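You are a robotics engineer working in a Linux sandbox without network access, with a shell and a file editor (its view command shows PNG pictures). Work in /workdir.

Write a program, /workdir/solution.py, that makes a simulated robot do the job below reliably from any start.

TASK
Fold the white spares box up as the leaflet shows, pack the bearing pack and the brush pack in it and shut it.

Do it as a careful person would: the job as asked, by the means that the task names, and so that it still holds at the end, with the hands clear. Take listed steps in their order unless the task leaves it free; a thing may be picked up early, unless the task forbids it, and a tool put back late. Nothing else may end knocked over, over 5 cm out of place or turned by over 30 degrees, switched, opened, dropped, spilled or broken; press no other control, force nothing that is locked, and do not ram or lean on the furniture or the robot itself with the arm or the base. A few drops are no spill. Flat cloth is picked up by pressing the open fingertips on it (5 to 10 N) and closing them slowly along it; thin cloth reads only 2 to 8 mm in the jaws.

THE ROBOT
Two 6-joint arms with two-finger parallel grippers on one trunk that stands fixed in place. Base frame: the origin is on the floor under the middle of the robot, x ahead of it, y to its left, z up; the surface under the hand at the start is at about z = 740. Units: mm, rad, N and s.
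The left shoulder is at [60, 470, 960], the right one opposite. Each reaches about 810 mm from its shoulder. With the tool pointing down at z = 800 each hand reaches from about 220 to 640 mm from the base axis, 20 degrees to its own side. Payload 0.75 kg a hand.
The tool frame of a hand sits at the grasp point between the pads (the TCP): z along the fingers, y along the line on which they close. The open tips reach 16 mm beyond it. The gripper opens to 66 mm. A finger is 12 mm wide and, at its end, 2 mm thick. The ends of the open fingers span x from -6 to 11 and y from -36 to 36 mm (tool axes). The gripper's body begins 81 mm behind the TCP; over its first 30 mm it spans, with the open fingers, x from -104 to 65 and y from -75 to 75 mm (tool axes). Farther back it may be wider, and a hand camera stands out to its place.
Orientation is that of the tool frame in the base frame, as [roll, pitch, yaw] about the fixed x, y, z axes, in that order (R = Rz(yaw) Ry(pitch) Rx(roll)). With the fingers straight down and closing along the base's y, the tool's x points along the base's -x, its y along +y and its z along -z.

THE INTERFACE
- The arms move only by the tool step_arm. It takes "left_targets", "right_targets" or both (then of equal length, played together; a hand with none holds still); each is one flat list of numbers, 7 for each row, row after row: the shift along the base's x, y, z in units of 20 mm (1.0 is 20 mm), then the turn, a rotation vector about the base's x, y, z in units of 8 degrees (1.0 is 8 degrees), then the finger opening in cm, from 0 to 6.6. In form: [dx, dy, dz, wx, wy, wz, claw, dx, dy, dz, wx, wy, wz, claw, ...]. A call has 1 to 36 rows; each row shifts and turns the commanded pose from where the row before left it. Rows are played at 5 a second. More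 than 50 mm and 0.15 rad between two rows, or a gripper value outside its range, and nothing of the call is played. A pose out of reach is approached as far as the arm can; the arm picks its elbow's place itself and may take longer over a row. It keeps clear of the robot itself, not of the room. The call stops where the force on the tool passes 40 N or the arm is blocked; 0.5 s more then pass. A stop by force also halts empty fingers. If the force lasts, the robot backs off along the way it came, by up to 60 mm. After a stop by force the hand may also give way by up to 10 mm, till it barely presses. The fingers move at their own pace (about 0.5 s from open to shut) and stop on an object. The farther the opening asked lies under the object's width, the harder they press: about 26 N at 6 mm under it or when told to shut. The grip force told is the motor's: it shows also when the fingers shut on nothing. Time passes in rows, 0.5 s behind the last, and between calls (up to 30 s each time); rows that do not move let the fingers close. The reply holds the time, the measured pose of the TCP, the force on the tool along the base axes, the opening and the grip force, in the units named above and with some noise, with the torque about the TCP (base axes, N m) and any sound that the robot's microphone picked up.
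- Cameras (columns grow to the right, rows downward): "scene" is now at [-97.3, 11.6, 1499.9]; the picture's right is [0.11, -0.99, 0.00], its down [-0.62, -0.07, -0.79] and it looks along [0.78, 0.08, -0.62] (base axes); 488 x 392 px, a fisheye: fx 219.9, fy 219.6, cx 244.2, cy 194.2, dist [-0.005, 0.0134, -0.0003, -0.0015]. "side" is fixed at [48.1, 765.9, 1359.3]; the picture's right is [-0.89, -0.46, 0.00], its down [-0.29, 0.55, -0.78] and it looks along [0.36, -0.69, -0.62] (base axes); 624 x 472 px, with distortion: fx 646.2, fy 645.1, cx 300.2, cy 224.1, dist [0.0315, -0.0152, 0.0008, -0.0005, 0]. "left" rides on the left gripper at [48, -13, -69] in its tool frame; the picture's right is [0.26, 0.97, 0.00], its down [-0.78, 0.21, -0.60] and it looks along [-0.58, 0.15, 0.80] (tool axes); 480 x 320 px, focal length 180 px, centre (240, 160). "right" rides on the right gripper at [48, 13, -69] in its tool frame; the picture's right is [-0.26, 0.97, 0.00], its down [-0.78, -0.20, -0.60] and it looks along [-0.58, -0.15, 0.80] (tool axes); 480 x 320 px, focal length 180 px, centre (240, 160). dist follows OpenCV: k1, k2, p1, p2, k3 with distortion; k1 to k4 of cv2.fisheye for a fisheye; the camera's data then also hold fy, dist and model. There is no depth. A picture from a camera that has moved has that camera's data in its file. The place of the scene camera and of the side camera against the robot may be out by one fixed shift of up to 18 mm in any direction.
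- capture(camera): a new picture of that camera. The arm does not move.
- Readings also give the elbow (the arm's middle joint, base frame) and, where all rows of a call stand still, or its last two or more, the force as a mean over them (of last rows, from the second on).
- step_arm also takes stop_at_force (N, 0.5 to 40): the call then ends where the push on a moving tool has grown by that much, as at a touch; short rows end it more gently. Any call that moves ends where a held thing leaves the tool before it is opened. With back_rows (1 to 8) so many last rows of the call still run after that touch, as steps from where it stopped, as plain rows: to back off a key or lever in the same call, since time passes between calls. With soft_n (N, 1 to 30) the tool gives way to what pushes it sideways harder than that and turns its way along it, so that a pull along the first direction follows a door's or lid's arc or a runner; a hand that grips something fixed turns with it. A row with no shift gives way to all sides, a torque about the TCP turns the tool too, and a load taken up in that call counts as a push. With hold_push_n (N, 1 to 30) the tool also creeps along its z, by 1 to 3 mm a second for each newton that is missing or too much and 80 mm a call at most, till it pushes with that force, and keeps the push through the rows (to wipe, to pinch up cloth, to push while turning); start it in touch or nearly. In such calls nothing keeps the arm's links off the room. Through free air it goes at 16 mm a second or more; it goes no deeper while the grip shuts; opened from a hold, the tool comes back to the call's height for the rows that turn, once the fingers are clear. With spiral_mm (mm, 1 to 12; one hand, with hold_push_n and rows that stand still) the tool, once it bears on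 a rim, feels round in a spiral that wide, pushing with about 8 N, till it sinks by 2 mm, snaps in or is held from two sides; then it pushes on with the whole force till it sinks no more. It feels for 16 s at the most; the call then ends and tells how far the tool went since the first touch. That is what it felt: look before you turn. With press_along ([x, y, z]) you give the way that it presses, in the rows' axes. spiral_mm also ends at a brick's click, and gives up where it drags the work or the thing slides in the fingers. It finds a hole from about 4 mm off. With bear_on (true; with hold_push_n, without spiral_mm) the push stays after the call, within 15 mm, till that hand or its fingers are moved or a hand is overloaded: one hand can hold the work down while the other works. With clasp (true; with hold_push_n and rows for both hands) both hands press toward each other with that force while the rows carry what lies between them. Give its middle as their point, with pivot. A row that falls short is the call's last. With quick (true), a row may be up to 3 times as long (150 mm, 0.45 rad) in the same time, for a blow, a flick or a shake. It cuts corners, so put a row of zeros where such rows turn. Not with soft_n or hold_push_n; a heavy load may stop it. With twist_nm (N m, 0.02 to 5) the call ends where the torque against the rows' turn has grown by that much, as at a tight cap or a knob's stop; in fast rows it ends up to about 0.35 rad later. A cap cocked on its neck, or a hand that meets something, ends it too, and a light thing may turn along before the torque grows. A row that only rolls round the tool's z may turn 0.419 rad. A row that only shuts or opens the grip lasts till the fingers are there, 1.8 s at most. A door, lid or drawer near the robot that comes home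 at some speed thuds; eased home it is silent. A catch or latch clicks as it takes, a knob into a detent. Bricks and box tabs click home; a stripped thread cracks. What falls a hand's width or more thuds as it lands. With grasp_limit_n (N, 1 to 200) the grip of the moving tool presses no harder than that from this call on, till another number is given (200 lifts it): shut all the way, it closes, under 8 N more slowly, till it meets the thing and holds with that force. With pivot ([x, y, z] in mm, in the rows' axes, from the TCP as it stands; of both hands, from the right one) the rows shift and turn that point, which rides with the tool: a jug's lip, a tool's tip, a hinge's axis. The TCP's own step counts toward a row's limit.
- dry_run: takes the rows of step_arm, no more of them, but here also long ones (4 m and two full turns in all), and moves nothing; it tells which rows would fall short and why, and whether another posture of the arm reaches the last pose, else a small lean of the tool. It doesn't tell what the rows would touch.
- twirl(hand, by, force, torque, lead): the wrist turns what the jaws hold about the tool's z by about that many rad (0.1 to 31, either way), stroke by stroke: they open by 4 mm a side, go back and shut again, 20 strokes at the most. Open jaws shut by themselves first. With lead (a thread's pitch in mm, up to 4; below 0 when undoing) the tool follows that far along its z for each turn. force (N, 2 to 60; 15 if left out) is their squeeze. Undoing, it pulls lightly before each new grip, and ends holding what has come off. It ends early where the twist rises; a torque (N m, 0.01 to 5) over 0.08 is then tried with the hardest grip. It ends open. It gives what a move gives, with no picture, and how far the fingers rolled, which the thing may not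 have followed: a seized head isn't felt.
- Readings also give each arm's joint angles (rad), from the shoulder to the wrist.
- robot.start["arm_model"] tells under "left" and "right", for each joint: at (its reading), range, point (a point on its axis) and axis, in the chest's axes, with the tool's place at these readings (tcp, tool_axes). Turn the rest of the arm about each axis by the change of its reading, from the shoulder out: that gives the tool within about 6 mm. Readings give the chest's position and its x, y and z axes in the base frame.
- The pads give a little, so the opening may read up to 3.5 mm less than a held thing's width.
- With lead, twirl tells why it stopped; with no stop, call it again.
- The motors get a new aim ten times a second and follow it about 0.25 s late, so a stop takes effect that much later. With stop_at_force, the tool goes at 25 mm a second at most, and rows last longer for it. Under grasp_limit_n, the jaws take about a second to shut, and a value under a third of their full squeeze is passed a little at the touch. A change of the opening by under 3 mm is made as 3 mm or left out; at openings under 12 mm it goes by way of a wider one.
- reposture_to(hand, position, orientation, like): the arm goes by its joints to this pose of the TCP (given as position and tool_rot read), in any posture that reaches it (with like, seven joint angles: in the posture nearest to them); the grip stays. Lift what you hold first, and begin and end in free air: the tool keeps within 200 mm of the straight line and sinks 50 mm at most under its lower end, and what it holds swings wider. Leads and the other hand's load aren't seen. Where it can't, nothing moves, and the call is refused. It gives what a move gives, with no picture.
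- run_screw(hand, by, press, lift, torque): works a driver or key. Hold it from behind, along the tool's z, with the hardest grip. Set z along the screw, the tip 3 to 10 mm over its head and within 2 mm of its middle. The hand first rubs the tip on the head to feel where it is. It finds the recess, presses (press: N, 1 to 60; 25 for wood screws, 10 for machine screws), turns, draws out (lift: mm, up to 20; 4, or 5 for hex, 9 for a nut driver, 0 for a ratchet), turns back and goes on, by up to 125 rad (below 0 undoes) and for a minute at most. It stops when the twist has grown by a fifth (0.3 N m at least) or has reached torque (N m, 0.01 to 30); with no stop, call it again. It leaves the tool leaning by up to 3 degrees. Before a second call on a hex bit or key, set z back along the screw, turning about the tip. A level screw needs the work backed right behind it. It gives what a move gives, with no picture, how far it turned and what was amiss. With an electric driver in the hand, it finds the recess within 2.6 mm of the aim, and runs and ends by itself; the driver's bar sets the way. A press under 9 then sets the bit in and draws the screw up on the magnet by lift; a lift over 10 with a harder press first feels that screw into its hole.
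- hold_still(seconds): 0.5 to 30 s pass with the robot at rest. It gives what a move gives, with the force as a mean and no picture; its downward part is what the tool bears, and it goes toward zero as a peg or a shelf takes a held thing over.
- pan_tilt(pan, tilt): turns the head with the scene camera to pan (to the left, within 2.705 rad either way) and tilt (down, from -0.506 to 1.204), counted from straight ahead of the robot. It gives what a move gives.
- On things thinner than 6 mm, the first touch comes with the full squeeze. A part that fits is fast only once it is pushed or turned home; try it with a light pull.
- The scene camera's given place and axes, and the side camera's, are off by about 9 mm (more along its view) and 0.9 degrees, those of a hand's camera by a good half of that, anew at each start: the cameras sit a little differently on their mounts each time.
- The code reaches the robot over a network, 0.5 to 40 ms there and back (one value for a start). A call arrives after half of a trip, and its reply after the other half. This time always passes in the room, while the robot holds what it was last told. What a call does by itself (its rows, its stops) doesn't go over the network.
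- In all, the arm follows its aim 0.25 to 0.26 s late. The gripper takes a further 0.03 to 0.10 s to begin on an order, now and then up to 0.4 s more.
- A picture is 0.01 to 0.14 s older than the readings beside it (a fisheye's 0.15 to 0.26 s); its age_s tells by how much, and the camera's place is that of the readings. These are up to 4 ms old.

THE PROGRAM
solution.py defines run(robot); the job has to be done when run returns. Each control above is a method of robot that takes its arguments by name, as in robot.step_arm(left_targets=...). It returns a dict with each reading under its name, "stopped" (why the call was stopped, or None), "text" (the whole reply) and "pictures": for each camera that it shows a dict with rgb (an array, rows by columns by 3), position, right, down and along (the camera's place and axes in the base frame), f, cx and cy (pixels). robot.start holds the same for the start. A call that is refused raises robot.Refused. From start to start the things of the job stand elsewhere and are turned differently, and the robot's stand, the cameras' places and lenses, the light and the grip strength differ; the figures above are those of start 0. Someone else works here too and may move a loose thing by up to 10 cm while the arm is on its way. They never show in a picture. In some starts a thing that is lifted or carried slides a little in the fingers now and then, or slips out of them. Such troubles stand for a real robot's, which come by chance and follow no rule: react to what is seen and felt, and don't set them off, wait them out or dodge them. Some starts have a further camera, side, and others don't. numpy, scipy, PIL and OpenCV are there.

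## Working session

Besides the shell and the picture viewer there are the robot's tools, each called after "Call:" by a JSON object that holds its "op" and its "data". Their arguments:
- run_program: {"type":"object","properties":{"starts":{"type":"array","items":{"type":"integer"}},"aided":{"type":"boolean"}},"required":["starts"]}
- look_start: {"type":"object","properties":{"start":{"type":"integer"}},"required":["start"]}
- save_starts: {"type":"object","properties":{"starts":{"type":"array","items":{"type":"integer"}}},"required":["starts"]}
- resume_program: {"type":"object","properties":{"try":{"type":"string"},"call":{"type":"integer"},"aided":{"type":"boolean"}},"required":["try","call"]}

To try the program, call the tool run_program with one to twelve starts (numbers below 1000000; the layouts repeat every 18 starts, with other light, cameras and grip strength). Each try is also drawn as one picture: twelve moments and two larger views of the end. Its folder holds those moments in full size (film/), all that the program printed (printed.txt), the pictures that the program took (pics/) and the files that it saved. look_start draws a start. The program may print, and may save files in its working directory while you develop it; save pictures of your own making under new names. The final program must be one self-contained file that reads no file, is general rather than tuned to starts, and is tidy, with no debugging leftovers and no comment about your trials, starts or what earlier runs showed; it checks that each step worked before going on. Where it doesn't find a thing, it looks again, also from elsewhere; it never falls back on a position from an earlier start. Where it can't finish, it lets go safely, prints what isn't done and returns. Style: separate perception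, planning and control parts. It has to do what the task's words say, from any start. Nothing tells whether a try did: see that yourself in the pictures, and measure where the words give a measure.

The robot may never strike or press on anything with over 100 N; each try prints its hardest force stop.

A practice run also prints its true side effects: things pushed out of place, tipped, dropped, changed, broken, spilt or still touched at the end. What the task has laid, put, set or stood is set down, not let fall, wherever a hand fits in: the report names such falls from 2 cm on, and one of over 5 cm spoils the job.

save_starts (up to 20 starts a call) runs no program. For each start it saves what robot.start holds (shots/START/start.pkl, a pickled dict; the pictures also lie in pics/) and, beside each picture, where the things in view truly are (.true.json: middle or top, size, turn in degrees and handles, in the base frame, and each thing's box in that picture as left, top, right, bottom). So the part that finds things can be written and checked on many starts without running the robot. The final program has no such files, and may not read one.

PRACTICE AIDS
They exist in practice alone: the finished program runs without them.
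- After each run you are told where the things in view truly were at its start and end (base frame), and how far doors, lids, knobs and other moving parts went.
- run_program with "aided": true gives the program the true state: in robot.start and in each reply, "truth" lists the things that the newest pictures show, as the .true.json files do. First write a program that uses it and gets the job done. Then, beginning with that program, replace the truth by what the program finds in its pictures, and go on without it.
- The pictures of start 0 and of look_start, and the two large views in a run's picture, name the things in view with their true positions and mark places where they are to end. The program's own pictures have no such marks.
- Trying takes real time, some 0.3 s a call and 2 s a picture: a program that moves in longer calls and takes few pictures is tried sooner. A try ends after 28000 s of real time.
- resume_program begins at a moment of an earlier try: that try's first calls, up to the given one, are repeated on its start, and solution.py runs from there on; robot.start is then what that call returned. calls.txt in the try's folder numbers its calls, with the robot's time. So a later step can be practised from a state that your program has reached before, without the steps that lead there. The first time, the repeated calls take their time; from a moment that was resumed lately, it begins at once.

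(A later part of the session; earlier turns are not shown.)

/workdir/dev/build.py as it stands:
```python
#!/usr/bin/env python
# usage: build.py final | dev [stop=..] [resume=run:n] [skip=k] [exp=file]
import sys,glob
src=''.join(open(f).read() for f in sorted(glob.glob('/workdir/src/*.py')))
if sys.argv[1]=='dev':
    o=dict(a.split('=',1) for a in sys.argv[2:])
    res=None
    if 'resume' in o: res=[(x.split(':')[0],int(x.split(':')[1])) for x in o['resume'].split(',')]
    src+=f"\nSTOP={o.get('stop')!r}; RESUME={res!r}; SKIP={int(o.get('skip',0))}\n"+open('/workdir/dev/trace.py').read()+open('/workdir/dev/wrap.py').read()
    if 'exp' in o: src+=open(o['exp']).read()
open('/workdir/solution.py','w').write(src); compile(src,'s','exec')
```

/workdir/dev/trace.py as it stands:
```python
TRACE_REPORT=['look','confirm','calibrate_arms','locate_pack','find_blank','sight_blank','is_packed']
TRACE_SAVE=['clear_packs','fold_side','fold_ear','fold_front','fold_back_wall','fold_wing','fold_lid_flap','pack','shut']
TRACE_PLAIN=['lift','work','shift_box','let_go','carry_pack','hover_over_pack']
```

```bash
cd /workdir && sed -n 1,330p src/d_planning.py
```

```text
# ------------------------------------------------------------------------------------------------
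# Planning: manoeuvres, as lists of moves in the frame of the thing that is worked on
# ------------------------------------------------------------------------------------------------

DOWN = np.diag([-1.0, 1.0, -1.0])
RESTS = {"left": Waypoint(make_pose(DOWN, (300, 400, 1000)), push=np.zeros(3), by_joints=True, fixed=True),
         "right": Waypoint(make_pose(DOWN, (300, -400, 1000)), push=np.zeros(3), by_joints=True, fixed=True)}
CREASE_KEEPS = 0.595      # the share of a held fold that stays after the card has sprung back
CREASE_SECONDS = 8.0
FIRM, GENTLE = 200.0, 9.0
LOW_CARRY, HIGH_CARRY = 30.0, 75.0


class Move:
    """Waypoints for one hand or both, how to play them, and what has to hold after them."""

    free = False         # nothing is touched
    squeeze = None       # the limit of the grip
    sliding = False      # the jaws slide along what they touch, so they may lose it
    hard = False         # the robot may cut the move short, as at a hard push; that does no harm
    when = None          # a test of the hands' readings; the move is left out if it fails
    exact = False        # the goal is insisted on
    trim = False         # the push is corrected by its reading
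    wait = 0.0           # seconds to stay
    width = None         # the range that the opening has to be in
    lag = None           # how far the fingertips may fall short
    confirm = False      # the hand's camera checks that the box is still in its place

    def __init__(self, paths, **terms):
        self.paths = {side: path if isinstance(path, list) else [path] for side, path in paths.items()}
        vars(self).update(terms)


def by(side, path, **terms):
    return Move({side: path}, **terms)


def aim(tip, along, across, offset=0.0, flip=1, **terms):
    """The waypoint that has tip at offset from the middle between the fingertips, toward across."""
    pose = tip_pose(tip, along, np.multiply(across, flip, dtype=float))
    return Waypoint(pose @ make_pose(position=(0, -offset * flip, 0)), **terms)


def shifted(point, shift, **terms):
    return Waypoint(make_pose(point.pose[:3, :3], point.pose[:3, 3] + shift), **terms)


def slanted(toward, angle_deg):
    """The direction that is turned from straight down toward a level one."""
    angle = np.radians(angle_deg)
    return np.sin(angle) * np.asarray(toward, float) - np.cos(angle) * Z


def approach(side, goal, grip, heights, way=Z, confirm=True):
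    """Comes to the first height over a waypoint from anywhere, then sinks in stages."""
    hover = by(side, shifted(goal, way * heights[0], grip=grip, by_joints=True), free=True, confirm=confirm)
    return [hover] + [by(side, shifted(goal, way * height), free=True, lag=9) for height in heights[1:]]


def press_down(side, point, force):
    return [by(side, [point, Waypoint(push=-force / 2 * Z)], lag=9, trim=True),
            by(side, Waypoint(push=-force * Z, rows=2), trim=True)]


def leave(side, point, height=90.0, way=Z):
    return [by(side, [Waypoint(push=np.zeros(3)), shifted(point, way * height)], free=True)]


def pinch(side, width=None, squeeze=FIRM):
    return [by(side, [Waypoint(grip=0), Waypoint(rows=3)], squeeze=squeeze, width=width)]


def rest(side):
    return [by(side, RESTS[side], free=True)]


def other(side):
    return SIDES[1 - SIDES.index(side)]


def pinned(side, spot, along, across, work, grip=0, force=16):
    """The work, done by one hand while the other presses the box onto the table."""
    tip = aim([*spot, 5], along, across)
    return (approach(side, tip, grip, (95, 17, 5)) + press_down(side, tip, force)
            + work + rest(other(side)) + leave(side, tip))


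class Flap:
    """A flap that is lifted from the table: the hand for it, the place on its crease and the hand's lean."""

    def __init__(self, name, side, shift, lean_deg=0.0):
        panel = PANELS[name]
        self.name, self.side, self.lean_deg = name, side, lean_deg
        self.depth, self.inward = panel.depth, -panel.outward
        self.origin = panel.hinge * [1, 1, 0] + Y * shift

    def place(self, inward, height):
        return self.origin + inward * self.inward + height * Z


FLAPS = {flap.name: flap for flap in (
    Flap("left side", "left", 58, 15), Flap("right side", "left", 58, 22),
    Flap("inner wall", "right", 0), Flap("lid flap", "left", 0))}


def lift_flap(flap, flip, tilt_deg, top_deg):
    """Presses beside the crease with one finger, nips the flap's edge with the other and tilts it up."""
    side, span = flap.side, min(66.0, flap.depth + 10)

    def nip(angle_deg, width, **terms):
        along = slanted(-flap.inward, angle_deg)
        return aim(flap.place(6.5, 4.5), along, flap.inward, width / 2, flip, **terms)

    level = nip(tilt_deg, span, rows=2)
    return approach(side, level, span, (80, 20, 7)) + press_down(side, level, 18) + [
        by(side, [nip(tilt_deg, span - 4, grip=span - 14, drag=-Z), Waypoint(rows=3)], squeeze=GENTLE),
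        by(side, nip(tilt_deg + 4, span - 4, rows=8)),
        by(side, nip(top_deg, span - 4 - top_deg / 10, rows=10), wait=3),
        by(side, [nip(top_deg - 10, 66, grip=66, rows=4), nip(0, 66, rows=5)])] + leave(side, nip(0, 66))


def fold_flap(flap, flip, now_deg, top_deg):
    """Pushes a lifted flap over with the outer finger and keeps it there till the crease has set."""
    def behind(angle_deg, bias=3.0):
        cos, sin = np.cos(np.radians(angle_deg)), np.sin(np.radians(angle_deg))
        if angle_deg <= 90:
            inward, height = (bias - flap.depth) * cos - 1.5 * sin, max(flap.depth * sin - 17, 1)
        else:
            inward, height = (17 - flap.depth) * cos - 1.5 * sin, (flap.depth - 17) * sin - 1.5 * cos
        return aim(flap.place(inward, height + 3.5), slanted(-Y, flap.lean_deg), flap.inward, -33, flip, speed=8)

    def arc(first, last, bias=3.0):
        return [behind(angle, bias) for angle in np.linspace(first, last, int(abs(last - first) / 8) + 2)]

    side, first = flap.side, min(max(now_deg - 8, 20), 75)
    back = arc(top_deg, min(CREASE_KEEPS * top_deg - 12, 75), -6)
    work = approach(side, shifted(behind(first), 4 * Z - 13 * flap.inward), 66, (85, 0)) + [
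        by(side, arc(first, top_deg), exact=True, wait=CREASE_SECONDS), by(side, back)] + leave(side, back[-1])
    return pinned(other(side), (0, -65), (0.1, 0.8, -1), Y, work)


def on_panel(name, angles, spot, along, flip):
    """The waypoint that pinches a panel at a spot of the flat blank, with the fingers along it."""
    return Waypoint(panel_poses(angles)[name] @ tip_pose([*spot, BOARD / 2], [*along, 0], Z * flip))


def turn_panel(side, held, now_deg, top_deg, grip):
    """Pinches a panel, bends it over till the crease has set, and eases it back. held(angle) is the hand's pose."""
    def arc(first, last):
        return [held(angle) for angle in np.linspace(first, last, int(abs(last - first) / 7) + 2)[1:]]

    eased_deg = CREASE_KEEPS * top_deg + 3
    taken, eased = held(now_deg), held(eased_deg)
    return approach(side, taken, grip, (80, 0), -taken.pose[:3, 2]) + pinch(side, (0.5, 6)) + [
        by(side, arc(now_deg, top_deg), wait=CREASE_SECONDS, width=(0.5, 6)), by(side, arc(top_deg, eased_deg)),
        by(side, Waypoint(grip=24, rows=3))] + leave(side, eased, 75, -eased.pose[:3, 2])


def turn_ear(name, flip, now_deg, top_deg):
    """Takes an ear from above and turns it into the box, far enough for it to stay square."""
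    panel = PANELS[name]
    out, end = np.sign(panel.hinge[:2])
    side = "left" if end > 0 else "right"

    def held(angle_deg):
        return on_panel(name, {panel.parent: 87, name: angle_deg}, (115 * out, 118.3 * end), (-out, 0), flip)

    work = turn_panel(side, held, now_deg, top_deg, 36)
    return pinned(other(side), (0, -112 * end), (0.1, 0.5 * end, -1), Y, work)


ROLL_X = 42.0


def across_front(y, z, tilt_deg, offset, **terms):
    """A waypoint of the hand that works on the front wall; it leans forward by the tilt."""
    return aim((ROLL_X, y, z), slanted(Y, tilt_deg), Y, offset, **terms)


def raise_front_wall():
    """Slips the outer finger under the lifted inner wall and brings the front wall upright."""
    def outer(y, z, tilt_deg):
        return across_front(y, z + 1.5, tilt_deg, -33, speed=8)

    push = [outer(-165, 5, 45), outer(-150, 12, 45), outer(-138, 22, 45), outer(-122, 36, 42),
            outer(-102, 44, 38), outer(-84, 45, 33)]
    return approach("right", outer(-213, 6, 45), 66, (85, 24, 4)) + [
        by("right", outer(-200, 6, 45), free=True), by("right", push, wait=5),
        by("right", [outer(-102, 44, 33), outer(-130, 45, 33)]), by("right", outer(-175, 115, 33), free=True)]


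def roll_inner_wall(now):
    """One finger strokes the inner wall over the ears and down while the other backs the front wall."""
    def stroke(front, top, inner, out, high, push=(0, 0)):
        poses = panel_poses({"front wall": max(front, now["front wall"] - 5), "wall top": max(top, now["wall top"]),
                             "inner wall": max(inner, min(now["inner wall"] - 5, 95))})
        stroking = apply(poses["inner wall"], [0, -143.4 - out, -1.5])[1:]
        span = stroking - apply(poses["front wall"], [0, -81.6 - high, -1])[1:]
        tilt_deg, width = min(np.degrees(np.arctan2(span[1], span[0])), 60), np.linalg.norm(span)
        return across_front(*stroking, tilt_deg, width / 2, grip=width, speed=5, push=np.array([0, *push], float))

    first = stroke(0, 0, 0, 34, 48)
    strokes = [
        [first, stroke(68, 3, 28, 38, 48), stroke(84, 8, 38, 42, 48), stroke(85, 12, 60, 44, 45)],
        [stroke(85, 13, 80, 45, 42), stroke(86, 14, 95, 46, 38, (0, -3))],
        [stroke(86, 15, 110, 46, 34, (-2, -7)), stroke(85, 20, 120, 46, 30, (-3, -10))],
        [stroke(83, 32, 122, 46, 26, (0, -9)), Waypoint(rows=8)],
        across_front(-64, 28, 0, 13, grip=26, push=-4 * Z, speed=5),
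        across_front(-68, 28, 0, 9, grip=18, push=np.zeros(3), speed=5)]
    both_walls = [across_front(-78.2, 26, 0, 0, grip=0, rows=3), Waypoint(rows=6)]
    unjam = [across_front(-75, 14, -8, 0, grip=28, speed=6), Waypoint(grip=0), Waypoint(rows=6),
             across_front(-77, 14, 10, 0, rows=10), Waypoint(rows=3)]
    return (approach("right", first, first.grip, (60, 12), unit(Z / 2 - Y), confirm=False)
            + [by("right", path, sliding=True) for path in strokes]
            + [by("right", both_walls, sliding=True, squeeze=GENTLE)]
            + [by("right", unjam, sliding=True, when=lambda hands: hands["right"].width > 17)] * 3
            + [by("right", both_walls, sliding=True, width=(7.5, 17), lag=18)])


def press_tabs():
    """Presses on the wall's top, while the right hand holds the walls together, till the tabs click."""
    def unlocked(side, path, **terms):
        return by(side, path, when=lambda hands: not hands.clicked, sliding=True, **terms)

    def squeezed(limit):
        return unlocked("right", Waypoint(grip=0, rows=6), squeeze=limit, hard=True)

    along = slanted(turn(-Z * 0.26) @ X, 28)
    aside = by("left", aim((-110, 30, 130), along, X, grip=0, by_joints=True), free=True)
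    beside = by("left", aim((-68, -45, 88), along, X), free=True)
    moves = [aside, beside]
    for y in (-77.5, -74.5, -80.5):
        top = aim((-55, y, 62), along, X)
        moves += [unlocked("left", shifted(top, -along * 18, push=np.zeros(3)), free=True), squeezed(GENTLE),
                  unlocked("left", shifted(top, -along * 8), free=True)]
        moves += [unlocked("left", [shifted(top, along * force / 6, push=-force * Z, rows=3), Waypoint(rows=3)],
                           hard=True) for force in (10, 17, 23)]
        moves += [squeezed(FIRM), squeezed(GENTLE), unlocked("right", Waypoint(grip=12.5), hard=True, wait=2)]
    moves += [by("left", Waypoint(push=-17 * Z, rows=2), hard=True), by("right", Waypoint(grip=30, rows=3), hard=True),
              by("left", Waypoint(push=-22 * Z, rows=2), hard=True, wait=4)]
    return moves + leave("left", aim((-55, -75, 62), along, X), 16, -along) + [beside, aside] + rest("left")


def close_front(now):
    """Raises the front wall, rolls the inner wall over and presses its tabs into the floor."""
    along = slanted(-Y, 25)
    clamp, loose = (aim((x, 25, 28), along, X) for x in (-81.5, -85.5))
    moves = approach("left", loose, 45, (90, 35, 0), -along) + [
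        by("left", [clamp.changed(grip=0), Waypoint(rows=3)], squeeze=FIRM, width=(0.5, 6)),
        by("left", Waypoint(push=-12 * Z, rows=2))]
    if now["front wall"] < 32:
        moves += raise_front_wall()
        now = {**now, "front wall": 43}
    moves += roll_inner_wall(now)
    moves += [by("left", [Waypoint(push=np.zeros(3)), Waypoint(grip=30, rows=3)])] + leave("left", clamp, 80)
    moves += press_tabs() + [by("right", Waypoint(grip=66, rows=3))]
    return moves + leave("right", across_front(-78.2, 24, 0, 0))


def from_behind(y, z, rise_deg, **terms):
    return aim((0, y, z), slanted(-Y, 90 - rise_deg), X, **terms)


def on_lid(wall_deg, lid_deg, out=138.0, **terms):
    """The shut left fingers against the lid's outside, this far out from its crease."""
    angles = {"back wall": wall_deg, "lid": lid_deg}
    pose = panel_poses(angles)["lid"]
    rise = np.interp(wall_deg + lid_deg, [33, 90, 130], [22, 40, 50])
    corner = 6 * np.sqrt(1 - (slanted(-Y, 90 - rise) @ pose[:3, 2]) ** 2)
    return from_behind(*apply(pose, (0, 136.5 + out, -corner))[1:], rise, **terms)


def behind_lid(wall_deg):
    """Brings the left fingers under a lid that slants up."""
    under = on_lid(max(wall_deg - 10, 13), 0)
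    far = shifted(under, 55 * Y)
    return [by("left", from_behind(*(tip_of(far.pose)[1:] + [15, 100]), 50, grip=0, by_joints=True), free=True),
            by("left", far, free=True), by("left", shifted(under, 0), free=True)]


def on_lid_flap(wall_deg, lid_deg, flap_deg, pull=0.0, lean_deg=0.0, **terms):
    """The left jaws on the lid's flap, from its end. They pull the lid straight by this many mm."""
    angles = {"back wall": wall_deg, "lid": lid_deg, "lid flap": flap_deg}
    point = on_panel("lid flap", angles, (0, 312), (turn(Z * np.radians(lean_deg)) @ -Y)[:2], -1)
    return shifted(point, pull * slanted(Y, 90 + wall_deg + lid_deg), **terms)


def raise_back_wall(now):
    """Lifts the lid by its flap to break the back wall's crease, then stands the wall up from behind."""
    def lifted(wall_deg, pull, **terms):
        return on_lid_flap(wall_deg, 0, 48 - wall_deg / 8, pull, **terms)

    work, wall = [], now["back wall"]
    if wall < 17:
        scoop, loose = shifted(lifted(wall, 0), 4 * Z), on_lid_flap(24, 0, 36, grip=30, rows=3)
        work += approach("left", shifted(scoop, 32 * Y), 44, (70, 0)) + [
            by("left", scoop.changed(speed=10)), by("left", lifted(wall, 0, grip=10, rows=3)), *pinch("left", (0.5, 6)),
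            by("left", [lifted(angle, 3) for angle in np.linspace(wall, 62, 11)[1:]], wait=6),
            by("left", [lifted(angle, 1) for angle in np.linspace(56, 26, 5)]),
            by("left", loose), *leave("left", loose, 50, -loose.pose[:3, 2])]
        wall = 23
    up = [on_lid(angle, 8, 132, speed=15) for angle in np.linspace(wall - 3, 90, 10)] + [on_lid(90, 14)]
    down = [on_lid(angle, 0) for angle in (80, 65, 50, 34)]
    work += behind_lid(wall) + [by("left", up, wait=CREASE_SECONDS, lag=9), by("left", down),
                                by("left", [shifted(down[-1], 60 * Y), shifted(down[-1], 70 * Y + 110 * Z)], free=True)]
    return pinned("right", (0, 15), (0, 0.37, -1), X, work)


def steadied(work):
    """Work on the raised lid, while the open right fingers keep the box from tipping and turning."""
    return pinned("right", (0, 0), (0, 0.45, -1), X, work, 66, 18)


def turn_wing(name, now, flip, slant_deg):
    """Takes a wing of the raised lid by its far corner and turns it up as far as there is room for the fingers."""
    out = np.sign(PANELS[name].hinge[0])
    along = (turn(-Z * out * np.radians(slant_deg)) @ -Y)[:2]

    def held(angle_deg):
        return on_panel(name, {**now, name: angle_deg}, [119 * out, 267] + 16 * along, along, flip)

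    return steadied(turn_panel("left", held, now[name], 106, 40))


def crimp_wing(name, now, flip, top_deg):
    """Takes the lid and a wing that stands up between the jaws like a wedge, and squeezes the wing far over.

    The hand rolls along with the wing, so that the fingers don't slide and the box isn't pushed aside.
```

```bash
cd /workdir && grep -n -B8 -A10 "the force on the too" runs/070_start188/log.txt | cut -c1-220; grep -n -B14 -A4 "#349 .*FAIL in work" runs/070_start188/log.txt | cut -c1-220
```

```text
124-#102 t160 r236 -- lift right side
125-#102 t160 r236 -- work 
126-#103 t163 r239      free  r tip[-103.1 -532.3  245.5] lag[0.6 0.  0.6] F[5. 1. 1.] w66.0 |  
127-#104 t166 r242      free  l tip[106.8  59.8  85.5] lag[-1.1  1.8  2.7] F[-8.  4. -1.] w66.0 |  
128-#105 t166 r243       fit 69 12
129-#105 t166 r243   >> confirm left cpu0.1 (413.3,130.9,739.1,-2.0) err [-1.7  3.5 -0.9 -0. ] L=85/85 LF=-8/-8 LB=-8/-8
130-#106 t167 r244      free  l tip[107.3  59.1  22.9] lag[-0.7  1.1  0. ] F[2. 0. 2.] w66.0 |  
131-#107 t168 r245      free  l tip[104.5  59.4   7.8] lag[-3.4  1.4 -2.1] F[-7.  4.  4.] w65.7 |  
132:#108 t170 r247    !! stopped in row 3 (left hand): the force on the tool passed its limit at 40 N (the readings are from after the stop); the commanded pose is now the measured one
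133-#108 t170 r247      TOUCH  l tip[108.6  56.7   5. ] lag[0. 0. 0.] F[-4.  2.  2.] w66.0 | LF=-8 L=85 LB=-8 STOPPED
134-#108 t170 r247   FAIL in work  : a move was stopped
135-#108 t170 r247 -- let_go 
136-#109 t170 r248      TOUCH  l tip[108.7  56.7   5.1] lag[ 0.1 -0.   0.1] F[-3.  1.  0.] w66.0 r tip[ -95.8 -535.4  245.1] lag[-0.6 -1.   0.2] F[ 0. -0.  1.] w66.0 | LF=-8 L=85 LB=-8 
137-#110 t172 r249      TOUCH  l tip[108.8  56.7   5.2] lag[ 0.2 -0.   0.2] F[-3.  2.  0.] w66.0 | LF=-8 L=85 LB=-8 
138-#111 t173 r251      free  l tip[109.3  57.4 100.2] lag[-1.9  0.8 -5. ] F[-1. -0. -3.] w66.0 |  
139-#112 t176 r253      free  l tip[-120.1  264.9  244.4] lag[ 2.3 -0.3 -0.4] F[ 4. -2.  1.] w66.0 |  
140-#113 t180 r257      free  r tip[ -4.3 -56.2 136.3] lag[-1.8 -1.1  1.3] F[-4. -6.  1.] w66.0 |  
141-#114 t180 r258       fit 109 7
142-#114 t180 r258       fit 110 5
414-#336 t617 r770      free  r tip[  39.7 -147.1  133. ] lag[-2.3  0.2 -1.5] F[ 5.  3. -2.] w66.0 |  
415-#337 t620 r774      free  r tip[  40.9 -214.6   73.2] lag[-1.1  0.2 -0.8] F[2. 0. 2.] w47.1 |  
416-#338 t621 r775      free  r tip[  42.1 -173.5   53.3] lag[ 0.1 -1.6  0.8] F[-4. -1.  2.] w47.1 |  
417-#339 t626 r782      TOUCH  r tip[ 44.7 -65.   70.2] lag[2.7 2.1 5.7] F[-1. -1. -0.] w56.1 | I=46 LF=90 L=91 T=8 F=87 LB=89 RF=89 R=86 RB=90 
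418-#340 t628 r785      TOUCH  r tip[ 45.6 -62.7  47. ] lag[3.6 0.1 0.4] F[-4. -5.  4.] w49.6 | I=94 LF=89 L=91 T=13 F=85 LB=89 RF=89 R=86 RB=90 
419-#341 t630 r787      TOUCH  r tip[ 43.  -72.   23.8] lag[ 1.  -3.7 -7.9] F[-3. -4.  7.] w37.5 | I=139 LF=90 L=90 T=13 F=90 LB=89 RF=90 R=90 RB=90 
420-#342 t632 r790      TOUCH  r tip[ 40.8 -70.3  21.4] lag[-1.2  2.2 -4.7] F[-4. -3.  6.] w29.8 | I=138 LF=90 L=90 T=16 F=90 LB=89 RF=90 R=90 RB=90 
421-#343 t633 r791      TOUCH  r tip[ 36.8 -72.6  21.3] lag[-5.2  4.4 -6.7] F[ 7. 11. -3.] w27.3 | I=138 LF=90 L=90 T=16 F=90 LB=89 RF=90 R=90 RB=90 
422-#344 t634 r793      TOUCH  r tip[ 37.3 -74.2  22.7] lag[-4.7  2.8 -5.3] F[1. 6. 0.] w19.8 | I=134 LF=90 L=90 T=26 F=90 LB=89 RF=90 R=90 RB=89 
423-#345 t637 r797      TOUCH  r tip[ 37.6 -74.3  23.6] lag[-4.4  3.9 -2.4] F[ 1.  5. -0.] w19.2 | I=133 LF=90 L=90 T=27 F=90 LB=89 RF=90 R=90 RB=89 
424-#346 t642 r804      TOUCH  r tip[ 42.6 -72.4  18.3] lag[0.6 4.6 4.3] F[ 6.  9. -1.] w20.5 | I=133 LF=90 L=90 T=28 F=90 LB=89 RF=90 R=90 RB=89 
425-#347 t647 r810      TOUCH  r tip[ 43.3 -73.2  17.8] lag[1.3 3.8 3.8] F[ 7.  9. -2.] w20.5 | I=132 LF=90 L=90 T=28 F=90 LB=89 RF=90 R=90 RB=89 
426-#348 t654 r818      TOUCH  r tip[ 43.  -73.9  18.2] lag[1.  3.1 4.2] F[ 5.  7. -2.] w20.1 | I=133 LF=90 L=90 T=28 F=90 LB=89 RF=90 R=90 RB=89 
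427-#349 t656 r821      TOUCH  r tip[ 41.4 -75.7  25.4] lag[-0.6  2.5 -0.6] F[-2. -1. -2.] w19.2 | I=132 LF=90 L=90 T=29 F=90 LB=89 RF=90 B=1 R=90 RB=89 
428:#349 t656 r821   FAIL in work  : the right hand doesn't hold what it should
429-#349 t656 r821 -- let_go 
430-#350 t657 r823      TOUCH  l tip[-80.9  19.9  27.9] lag[ 0.4 -3.9 -0.1] F[-1. -1. 11.] w1.9 r tip[ 41.6 -75.9  25.3] lag[-0.4  2.3 -0.7] F[-2. -3. -0.] w18.9 | I=132 LF=90 L=90 T=30 F=90 LB=89 RF=90 B=1 R=90 RB=89 
431-#351 t658 r824      TOUCH  l tip[-80.8  21.8  26.7] lag[ 0.4 -1.9 -1.3] F[-1. -0.  2.] w17.7 | I=132 LF=90 L=90 T=30 F=90 LB=89 RF=90 B=1 R=90 RB=89 
432-#352 t659 r826      free  l tip[-82.9  47.7 113.8] lag[ -2.1   4.1 -10.5] F[-1. -1. -4.] w17.7 |  
```

```bash
cd /workdir && python dev/build.py dev
```

```text
(no output)
```

Call:
{"op": "run_program", "data": {"starts": [180,167,192,193,194,195,196,197,198,199,200,201], "aided": true}}

```text
start 180: the program ran to its end; ended at 1404 s after 650 calls; force stops 0; side effects: none; picture: runs/071_start180/film.png
truly, at the start (base frame, mm): white spares box middle [426.0, 119.0, 741.0], turned -10.0 degrees; bearing pack middle [370.0, -135.0, 748.0], turned -9.0 degrees; white spares box inside top [427.0, 121.0, 743.0], turned -10.0 degrees; brush pack middle [488.0, -161.0, 748.0], turned -16.0 degrees; white spares box left side middle [319.0, 138.0, 741.0], turned to -0.0 degrees (shut 90.0, open 0.0); white spares box left back ear middle [338.0, 244.0, 741.0], turned to 0.0 degrees (shut 90.0, open 0.0); white spares box left front ear middle [300.0, 32.0, 741.0], turned to -0.0 degrees (shut 90.0, open 0.0); white spares box back wall middle [445.0, 227.0, 741.0], turned to -0.0 degrees (shut 90.0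, open 0.0); white spares box front wall middle [407.0, 11.0, 741.0], turned to -0.0 degrees (shut 90.0, open 0.0); white spares box wall top middle [402.0, -19.0, 741.0], turned to -0.0 degrees (shut 90.0, open 0.0); white spares box left lid wing middle [367.0, 349.0, 741.0], turned to 0.0 degrees (shut 90.0, open 0.0); white spares box inner wall middle [396.0, -49.0, 741.0], turned to -0.0 degrees (shut 90.0, open 0.0); white spares box right side middle [534.0, 100.0, 741.0], turned to -0.0 degrees (shut 90.0, open 0.0); white spares box lid middle [463.0, 329.0, 741.0], turned to 0.0 degrees (shut 90.0, open 0.0); white spares box right back ear middle [552.0, 206.0, 741.0], turned to 0.0 degrees (shut 90.0, open 0.0); white spares box right front ear middle [515.0, -6.0, 741.0], turned to -0.0 degrees (shut 90.0, open 0.0)
truly, at the end (base frame, mm): white spares box middle [393.0, -29.0, 741.0], turned 1.0 degrees; bearing pack middle [397.0, -53.0, 751.0], turned 3.0 degrees; white spares box inside top [393.0, -27.0, 743.0], turned 1.0 degrees; brush pack middle [386.0, 5.0, 751.0], turned 1.0 degrees; white spares box wall top middle [394.0, -107.0, 797.0], turned to 89.7 degrees (shut 90.0, open 0.0); white spares box left front ear middle [342.0, -108.0, 769.0], turned to 89.6 degrees (shut 90.0, open 0.0); white spares box front wall middle [395.0, -111.0, 769.0], turned to 89.5 degrees (shut 90.0, open 0.0); white spares box inner wall middle [394.0, -104.0, 769.0], turned to 89.5 degrees (shut 90.0, open 0.0); white spares box lid flap middle [394.0, -99.0, 768.0], turned to 85.8 degrees (shut 90.0, open 0.0); white spares box right front ear middle [447.0, -107.0, 769.0], turned to 89.6 degrees (shut 90.0, open 0.0); white spares box left back ear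 middle [340.0, 49.0, 769.0], turned to 89.6 degrees (shut 90.0, open 0.0); white spares box back wall middle [392.0, 54.0, 769.0], turned to 87.8 degrees (shut 90.0, open 0.0); white spares box left side middle [312.0, -30.0, 769.0], turned to 89.7 degrees (shut 90.0, open 0.0); white spares box left lid wing middle [316.0, -26.0, 773.0], turned to 90.6 degrees (shut 90.0, open 0.0); white spares box lid middle [393.0, -22.0, 794.0], turned to 94.1 degrees (shut 90.0, open 0.0); white spares box right back ear middle [444.0, 50.0, 769.0], turned to 89.7 degrees (shut 90.0, open 0.0)
truly, parts that move: white spares box left side turns from 90 (shut) to 0 (open) degrees: -0 at the start, -0 to 140.3 on the way, 89.7 at the end; white spares box left back ear turns from 90 (shut) to 0 (open) degrees: 0 at the start, -11.5 to 151.1 on the way, 89.6 at the end; white spares box left front ear turns from 90 (shut) to 0 (open) degrees: -0 at the start, -11.5 to 150.4 on the way, 89.6 at the end; white spares box back wall turns from 90 (shut) to 0 (open) degrees: -0 at the start, -1.7 to 90.5 on the way, 87.8 at the end; white spares box front wall turns from 90 (shut) to 0 (open) degrees: -0 at the start, -0.1 to 90.5 on the way, 89.5 at the end; white spares box wall top turns from 90 (shut) to 0 (open) degrees: -0 at the start, -0.2 to 91.5 on the way, 89.7 at the end; white spares box left lid wing turns from 90 (shut) to 0 (open) degrees: 0 at the start, 0 to 152.7 on the way, 90.6 at the end; white spares box inner wall turns from 90 (shut) to 0 (open) degrees: -0 at the start, -0 to 124 on the way, 89.5 at the end
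The box is folded, packed and shut.

start 167: the program ran to its end; ended at 1429 s after 663 calls; force stops 0; side effects: none; picture: runs/071_start167/film.png
truly, at the start (base frame, mm): white spares box middle [464.0, 157.0, 741.0], turned 9.0 degrees; bearing pack middle [294.0, -107.0, 748.0], turned -16.0 degrees; white spares box inside top [463.0, 158.0, 743.0], turned 9.0 degrees; brush pack middle [549.0, -115.0, 748.0], turned -26.0 degrees; white spares box inner wall middle [492.0, -12.0, 741.0], turned to 0.0 degrees (shut 90.0, open 0.0); white spares box left front ear middle [374.0, 33.0, 741.0], turned to -0.0 degrees (shut 90.0, open 0.0); white spares box wall top middle [487.0, 18.0, 741.0], turned to 0.0 degrees (shut 90.0, open 0.0); white spares box left side middle [356.0, 139.0, 741.0], turned to 0.0 degrees (shut 90.0, open 0.0); white spares box front wall middle [482.0, 49.0, 741.0], turned to -0.0 degrees (shut 90.0, open 0.0); white spares box left back ear middle [339.0, 245.0, 741.0], turned to 0.0 degrees (shut 90.0, open 0.0); white spares box back wall middle [446.0, 265.0, 741.0], turned to -0.0 degrees (shut 90.0, open 0.0); white spares box left lid wing middle [331.0, 354.0, 741.0], turned to 0.0 degrees (shut 90.0, open 0.0); white spares box right front ear middle [589.0, 69.0, 741.0], turned to -0.0 degrees (shut 90.0, open 0.0); white spares box lid middle [429.0, 367.0, 741.0], turned to 0.0 degrees (shut 90.0, open 0.0); white spares box right side middle [571.0, 175.0, 741.0], turned to 0.0 degrees (shut 90.0, open 0.0); white spares box right back ear middle [554.0, 281.0, 741.0], turned to 0.0 degrees (shut 90.0, open 0.0)
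truly, at the end (base frame, mm): white spares box middle [391.0, -15.0, 741.0], turned 0.0 degrees; bearing pack middle [388.0, -37.0, 751.0], turned 0.0 degrees; white spares box inside top [391.0, -13.0, 743.0], turned 0.0 degrees; brush pack middle [388.0, 24.0, 751.0], turned 0.0 degrees; white spares box wall top middle [391.0, -93.0, 797.0], turned to 88.8 degrees (shut 90.0, open 0.0); white spares box left front ear middle [338.0, -93.0, 769.0], turned to 89.6 degrees (shut 90.0, open 0.0); white spares box front wall middle [391.0, -97.0, 769.0], turned to 89.5 degrees (shut 90.0, open 0.0); white spares box inner wall middle [391.0, -89.0, 769.0], turned to 90.5 degrees (shut 90.0, open 0.0); white spares box lid flap middle [391.0, -85.0, 767.0], turned to 85.4 degrees (shut 90.0, open 0.0); white spares box right front ear middle [443.0, -93.0, 769.0], turned to 89.6 degrees (shut 90.0, open 0.0); white spares box left back ear middle [339.0, 64.0, 769.0], turned to 89.5 degrees (shut 90.0, open 0.0); white spares box back wall middle [391.0, 68.0, 769.0], turned to 88.0 degrees (shut 90.0, open 0.0); white spares box right back ear middle [443.0, 64.0, 769.0], turned to 89.5 degrees (shut 90.0, open 0.0)
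truly, parts that move: white spares box inner wall turns from 90 (shut) to 0 (open) degrees: 0 at the start, -0.1 to 130.1 on the way, 90.5 at the end; white spares box left front ear turns from 90 (shut) to 0 (open) degrees: -0 at the start, -18.3 to 149.7 on the way, 89.6 at the end; white spares box wall top turns from 90 (shut) to 0 (open) degrees: 0 at the start, -0.1 to 90.9 on the way, 88.8 at the end; white spares box left side turns from 90 (shut) to 0 (open) degrees: 0 at the start, 0 to 142.8 on the way, 89.7 at the end; white spares box front wall turns from 90 (shut) to 0 (open) degrees: -0 at the start, -0.1 to 90.5 on the way, 89.5 at the end; white spares box left back ear turns from 90 (shut) to 0 (open) degrees: 0 at the start, -18.2 to 153.9 on the way, 89.5 at the end; white spares box back wall turns from 90 (shut) to 0 (open) degrees: -0 at the start, -1.7 to 90.5 on the way, 88 at the end; white spares box left lid wing turns from 90 (shut) to 0 (open) degrees: 0 at the start, 0 to 155.5 on the way, 92.4 at the end
The box is folded, packed and shut.

start 192: the program ran to its end; ended at 1401 s after 651 calls; force stops 0; side effects: none; picture: runs/071_start192/film.png
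truly, at the start (base frame, mm): white spares box middle [424.0, 135.0, 741.0], turned 27.0 degrees; bearing pack middle [322.0, -236.0, 748.0], turned -19.0 degrees; white spares box inside top [423.0, 137.0, 743.0], turned 27.0 degrees; brush pack middle [319.0, -84.0, 748.0], turned -12.0 degrees; white spares box back wall middle [375.0, 233.0, 741.0], turned to -0.0 degrees (shut 90.0, open 0.0); white spares box left back ear middle [279.0, 182.0, 741.0], turned to 0.0 degrees (shut 90.0, open 0.0); white spares box left front ear middle [375.0, -10.0, 741.0], turned to -0.0 degrees (shut 90.0, open 0.0); white spares box left side middle [327.0, 86.0, 741.0], turned to -0.0 degrees (shut 90.0, open 0.0); white spares box right back ear middle [473.0, 280.0, 741.0], turned to 0.0 degrees (shut 90.0, open 0.0); white spares box lid middle [329.0, 326.0, 741.0], turned to 0.0 degrees (shut 90.0, open 0.0); white spares box inner wall middle [501.0, -17.0, 741.0], turned to -0.0 degrees (shut 90.0, open 0.0); white spares box right side middle [522.0, 184.0, 741.0], turned to -0.0 degrees (shut 90.0, open 0.0); white spares box wall top middle [487.0, 10.0, 741.0], turned to -0.0 degrees (shut 90.0, open 0.0); white spares box left lid wing middle [239.0, 285.0, 741.0], turned to 0.0 degrees (shut 90.0, open 0.0); white spares box front wall middle [473.0, 37.0, 741.0], turned to -0.0 degrees (shut 90.0, open 0.0); white spares box right lid wing middle [415.0, 373.0, 741.0], turned to 0.0 degrees (shut 90.0, open 0.0)
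truly, at the end (base frame, mm): white spares box middle [389.0, -16.0, 741.0], turned -1.0 degrees; bearing pack middle [391.0, -39.0, 751.0], turned 1.0 degrees; white spares box inside top [389.0, -14.0, 743.0], turned -1.0 degrees; brush pack middle [390.0, 21.0, 751.0], turned -1.0 degrees; white spares box wall top middle [389.0, -94.0, 797.0], turned to 88.0 degrees (shut 90.0, open 0.0); white spares box left front ear middle [336.0, -94.0, 769.0], turned to 89.6 degrees (shut 90.0, open 0.0); white spares box front wall middle [389.0, -98.0, 769.0], turned to 89.5 degrees (shut 90.0, open 0.0); white spares box inner wall middle [389.0, -90.0, 770.0], turned to 91.2 degrees (shut 90.0, open 0.0); white spares box lid flap middle [389.0, -86.0, 769.0], turned to 85.9 degrees (shut 90.0, open 0.0); white spares box left back ear middle [338.0, 63.0, 769.0], turned to 89.5 degrees (shut 90.0, open 0.0); white spares box back wall middle [390.0, 67.0, 769.0], turned to 87.8 degrees (shut 90.0, open 0.0); white spares box right front ear middle [441.0, -95.0, 769.0], turned to 89.6 degrees (shut 90.0, open 0.0); white spares box right back ear middle [442.0, 62.0, 769.0], turned to 89.5 degrees (shut 90.0, open 0.0)
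truly, parts that move: white spares box back wall turns from 90 (shut) to 0 (open) degrees: -0 at the start, -2.5 to 90.5 on the way, 87.8 at the end; white spares box left back ear turns from 90 (shut) to 0 (open) degrees: 0 at the start, -17.2 to 149.8 on the way, 89.5 at the end; white spares box left front ear turns from 90 (shut) to 0 (open) degrees: -0 at the start, -17.2 to 149.7 on the way, 89.6 at the end; white spares box left side turns from 90 (shut) to 0 (open) degrees: -0 at the start, -0 to 142.5 on the way, 89.7 at the end; white spares box right back ear turns from 90 (shut) to 0 (open) degrees: 0 at the start, -21.2 to 154.2 on the way, 89.5 at the end; white spares box lid turns from 90 (shut) to 0 (open) degrees: 0 at the start, -1.2 to 93.9 on the way, 93.9 at the end; white spares box inner wall turns from 90 (shut) to 0 (open) degrees: -0 at the start, -0 to 130.5 on the way, 91.2 at the end; white spares box right side turns from 90 (shut) to 0 (open) degrees: -0 at the start, -0 to 144 on the way, 89.7 at the end
The box is folded, packed and shut.

start 193: the program ran to its end; ended at 1392 s after 631 calls; force stops 0; side effects: none; picture: runs/071_start193/film.png
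truly, at the start (base frame, mm): white spares box middle [391.0, 78.0, 741.0], turned -28.0 degrees; bearing pack middle [336.0, -176.0, 748.0], turned 31.0 degrees; white spares box inside top [392.0, 79.0, 743.0], turned -28.0 degrees; brush pack middle [547.0, -171.0, 748.0], turned 20.0 degrees; white spares box back wall middle [443.0, 174.0, 741.0], turned to 0.0 degrees (shut 90.0, open 0.0); white spares box left back ear middle [346.0, 224.0, 741.0], turned to 0.0 degrees (shut 90.0, open 0.0); white spares box left side middle [295.0, 130.0, 741.0], turned to -0.0 degrees (shut 90.0, open 0.0); white spares box lid middle [492.0, 266.0, 741.0], turned to 0.0 degrees (shut 90.0, open 0.0); white spares box right back ear middle [538.0, 121.0, 741.0], turned to 0.0 degrees (shut 90.0, open 0.0); white spares box inner wall middle [310.0, -72.0, 742.0], turned to 0.0 degrees (shut 90.0, open 0.0); white spares box left lid wing middle [408.0, 315.0, 741.0], turned to 0.0 degrees (shut 90.0, open 0.0); white spares box right side middle [487.0, 26.0, 741.0], turned to 0.0 degrees (shut 90.0, open 0.0); white spares box right front ear middle [436.0, -69.0, 742.0], turned to 0.0 degrees (shut 90.0, open 0.0); white spares box wall top middle [325.0, -46.0, 742.0], turned to 0.0 degrees (shut 90.0, open 0.0); white spares box front wall middle [339.0, -18.0, 742.0], turned to 0.0 degrees (shut 90.0, open 0.0); white spares box left front ear middle [244.0, 35.0, 742.0], turned to -0.0 degrees (shut 90.0, open 0.0)
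truly, at the end (base frame, mm): white spares box middle [393.0, -32.0, 741.0], turned -1.0 degrees; bearing pack middle [395.0, -52.0, 751.0], turned 0.0 degrees; white spares box inside top [393.0, -30.0, 743.0], turned -1.0 degrees; brush pack middle [391.0, 4.0, 751.0], turned -1.0 degrees; white spares box wall top middle [392.0, -110.0, 796.0], turned to 90.5 degrees (shut 90.0, open 0.0); white spares box left front ear middle [340.0, -110.0, 769.0], turned to 89.6 degrees (shut 90.0, open 0.0); white spares box front wall middle [392.0, -114.0, 769.0], turned to 89.5 degrees (shut 90.0, open 0.0); white spares box inner wall middle [392.0, -106.0, 769.0], turned to 88.8 degrees (shut 90.0, open 0.0); white spares box lid flap middle [392.0, -102.0, 767.0], turned to 85.3 degrees (shut 90.0, open 0.0); white spares box right front ear middle [444.0, -111.0, 769.0], turned to 89.6 degrees (shut 90.0, open 0.0); white spares box left back ear middle [342.0, 47.0, 769.0], turned to 89.5 degrees (shut 90.0, open 0.0); white spares box back wall middle [394.0, 51.0, 769.0], turned to 87.9 degrees (shut 90.0, open 0.0); white spares box left side middle [311.0, -31.0, 769.0], turned to 89.8 degrees (shut 90.0, open 0.0); white spares box left lid wing middle [316.0, -26.0, 772.0], turned to 89.9 degrees (shut 90.0, open 0.0); white spares box lid middle [393.0, -25.0, 793.0], turned to 94.5 degrees (shut 90.0, open 0.0); white spares box right back ear middle [446.0, 46.0, 769.0], turned to 89.5 degrees (shut 90.0, open 0.0)
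truly, parts that move: white spares box back wall turns from 90 (shut) to 0 (open) degrees: 0 at the start, -1.8 to 90.5 on the way, 87.9 at the end; white spares box left back ear turns from 90 (shut) to 0 (open) degrees: 0 at the start, -16.7 to 154.4 on the way, 89.5 at the end; white spares box left side turns from 90 (shut) to 0 (open) degrees: -0 at the start, -0 to 142.5 on the way, 89.8 at the end; white spares box lid turns from 90 (shut) to 0 (open) degrees: 0 at the start, -5.6 to 94.5 on the way, 94.5 at the end; white spares box right back ear turns from 90 (shut) to 0 (open) degrees: 0 at the start, -13.3 to 153.9 on the way, 89.5 at the end; white spares box inner wall turns from 90 (shut) to 0 (open) degrees: 0 at the start, 0 to 125.2 on the way, 88.8 at the end; white spares box left lid wing turns from 90 (shut) to 0 (open) degrees: 0 at the start, 0 to 151.4 on the way, 89.9 at the end; white spares box right side turns from 90 (shut) to 0 (open) degrees: 0 at the start, 0 to 141.1 on the way, 89.7 at the end
The box is folded, packed and shut.

start 194: the program ran to its end; ended at 1562 s after 705 calls; force stops 0; side effects: none; picture: runs/071_start194/film.png
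truly, at the start (base frame, mm): white spares box middle [452.0, 123.0, 741.0], turned -4.0 degrees; bearing pack middle [291.0, -177.0, 748.0], turned -34.0 degrees; white spares box inside top [452.0, 124.0, 743.0], turned -4.0 degrees; brush pack middle [464.0, -177.0, 748.0], turned -28.0 degrees; white spares box left side middle [343.0, 130.0, 741.0], turned to -0.0 degrees (shut 90.0, open 0.0); white spares box left front ear middle [337.0, 22.0, 741.0], turned to -0.0 degrees (shut 90.0, open 0.0); white spares box front wall middle [445.0, 14.0, 741.0], turned to -0.0 degrees (shut 90.0, open 0.0); white spares box wall top middle [443.0, -17.0, 741.0], turned to -0.0 degrees (shut 90.0, open 0.0); white spares box left back ear middle [350.0, 237.0, 741.0], turned to 0.0 degrees (shut 90.0, open 0.0); white spares box inner wall middle [441.0, -48.0, 741.0], turned to -0.0 degrees (shut 90.0, open 0.0); white spares box back wall middle [459.0, 232.0, 741.0], turned to -0.0 degrees (shut 90.0, open 0.0); white spares box right side middle [561.0, 116.0, 741.0], turned to -0.0 degrees (shut 90.0, open 0.0); white spares box right front ear middle [554.0, 8.0, 741.0], turned to -0.0 degrees (shut 90.0, open 0.0); white spares box left lid wing middle [368.0, 345.0, 741.0], turned to 0.0 degrees (shut 90.0, open 0.0); white spares box right back ear middle [568.0, 223.0, 741.0], turned to 0.0 degrees (shut 90.0, open 0.0); white spares box lid middle [466.0, 335.0, 741.0], turned to 0.0 degrees (shut 90.0, open 0.0)
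truly, at the end (base frame, mm): white spares box middle [384.0, -23.0, 741.0], turned 0.0 degrees; bearing pack middle [387.0, -48.0, 751.0], turned 3.0 degrees; white spares box inside top [384.0, -21.0, 743.0], turned 0.0 degrees; brush pack middle [381.0, 12.0, 751.0], turned 0.0 degrees; white spares box wall top middle [383.0, -101.0, 797.0], turned to 87.2 degrees (shut 90.0, open 0.0); white spares box left front ear middle [331.0, -101.0, 769.0], turned to 89.6 degrees (shut 90.0, open 0.0); white spares box front wall middle [383.0, -105.0, 769.0], turned to 89.5 degrees (shut 90.0, open 0.0); white spares box inner wall middle [383.0, -98.0, 770.0], turned to 92.1 degrees (shut 90.0, open 0.0); white spares box lid flap middle [383.0, -93.0, 768.0], turned to 85.5 degrees (shut 90.0, open 0.0); white spares box right front ear middle [435.0, -102.0, 769.0], turned to 89.6 degrees (shut 90.0, open 0.0); white spares box left back ear middle [332.0, 56.0, 769.0], turned to 89.5 degrees (shut 90.0, open 0.0); white spares box back wall middle [384.0, 60.0, 769.0], turned to 87.8 degrees (shut 90.0, open 0.0); white spares box right back ear middle [436.0, 55.0, 769.0], turned to 89.6 degrees (shut 90.0, open 0.0); white spares box left side middle [302.0, -22.0, 769.0], turned to 89.6 degrees (shut 90.0, open 0.0); white spares box left lid wing middle [307.0, -18.0, 772.0], turned to 92.1 degrees (shut 90.0, open 0.0); white spares box lid middle [384.0, -16.0, 794.0], turned to 94.3 degrees (shut 90.0, open 0.0)
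truly, parts that move: white spares box left side turns from 90 (shut) to 0 (open) degrees: -0 at the start, -0 to 145.3 on the way, 89.6 at the end; white spares box left front ear turns from 90 (shut) to 0 (open) degrees: -0 at the start, -24.9 to 149.5 on the way, 89.6 at the end; white spares box front wall turns from 90 (shut) to 0 (open) degrees: -0 at the start, -0.2 to 90.5 on the way, 89.5 at the end; white spares box wall top turns from 90 (shut) to 0 (open) degrees: -0 at the start, -0 to 89 on the way, 87.2 at the end; white spares box left back ear turns from 90 (shut) to 0 (open) degrees: 0 at the start, -24.9 to 153.1 on the way, 89.5 at the end; white spares box inner wall turns from 90 (shut) to 0 (open) degrees: -0 at the start, -0 to 126.8 on the way, 92.1 at the end; white spares box back wall turns from 90 (shut) to 0 (open) degrees: -0 at the start, -2.2 to 90.5 on the way, 87.8 at the end; white spares box right side turns from 90 (shut) to 0 (open) degrees: -0 at the start, -0 to 142.6 on the way, 89.6 at the end
The box is folded, packed and shut.

start 195: the program ran to its end; ended at 1381 s after 650 calls; force stops 0; side effects: none; picture: runs/071_start195/film.png
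truly, at the start (base frame, mm): white spares box middle [443.0, 40.0, 741.0], turned -16.0 degrees; bearing pack middle [360.0, -247.0, 748.0], turned -7.0 degrees; white spares box inside top [443.0, 42.0, 743.0], turned -16.0 degrees; brush pack middle [476.0, -201.0, 748.0], turned 30.0 degrees; white spares box inner wall middle [395.0, -124.0, 741.0], turned to -0.0 degrees (shut 90.0, open 0.0); white spares box wall top middle [404.0, -94.0, 741.0], turned to -0.0 degrees (shut 90.0, open 0.0); white spares box right front ear middle [518.0, -93.0, 741.0], turned to -0.0 degrees (shut 90.0, open 0.0); white spares box left side middle [338.0, 71.0, 741.0], turned to -0.0 degrees (shut 90.0, open 0.0); white spares box front wall middle [412.0, -65.0, 741.0], turned to -0.0 degrees (shut 90.0, open 0.0); white spares box left front ear middle [308.0, -33.0, 741.0], turned to -0.0 degrees (shut 90.0, open 0.0); white spares box left back ear middle [368.0, 174.0, 741.0], turned to 0.0 degrees (shut 90.0, open 0.0); white spares box back wall middle [473.0, 145.0, 741.0], turned to -0.0 degrees (shut 90.0, open 0.0); white spares box left lid wing middle [409.0, 276.0, 741.0], turned to 0.0 degrees (shut 90.0, open 0.0); white spares box right side middle [548.0, 10.0, 741.0], turned to -0.0 degrees (shut 90.0, open 0.0); white spares box lid middle [502.0, 245.0, 741.0], turned to 0.0 degrees (shut 90.0, open 0.0); white spares box right back ear middle [577.0, 113.0, 741.0], turned to 0.0 degrees (shut 90.0, open 0.0)
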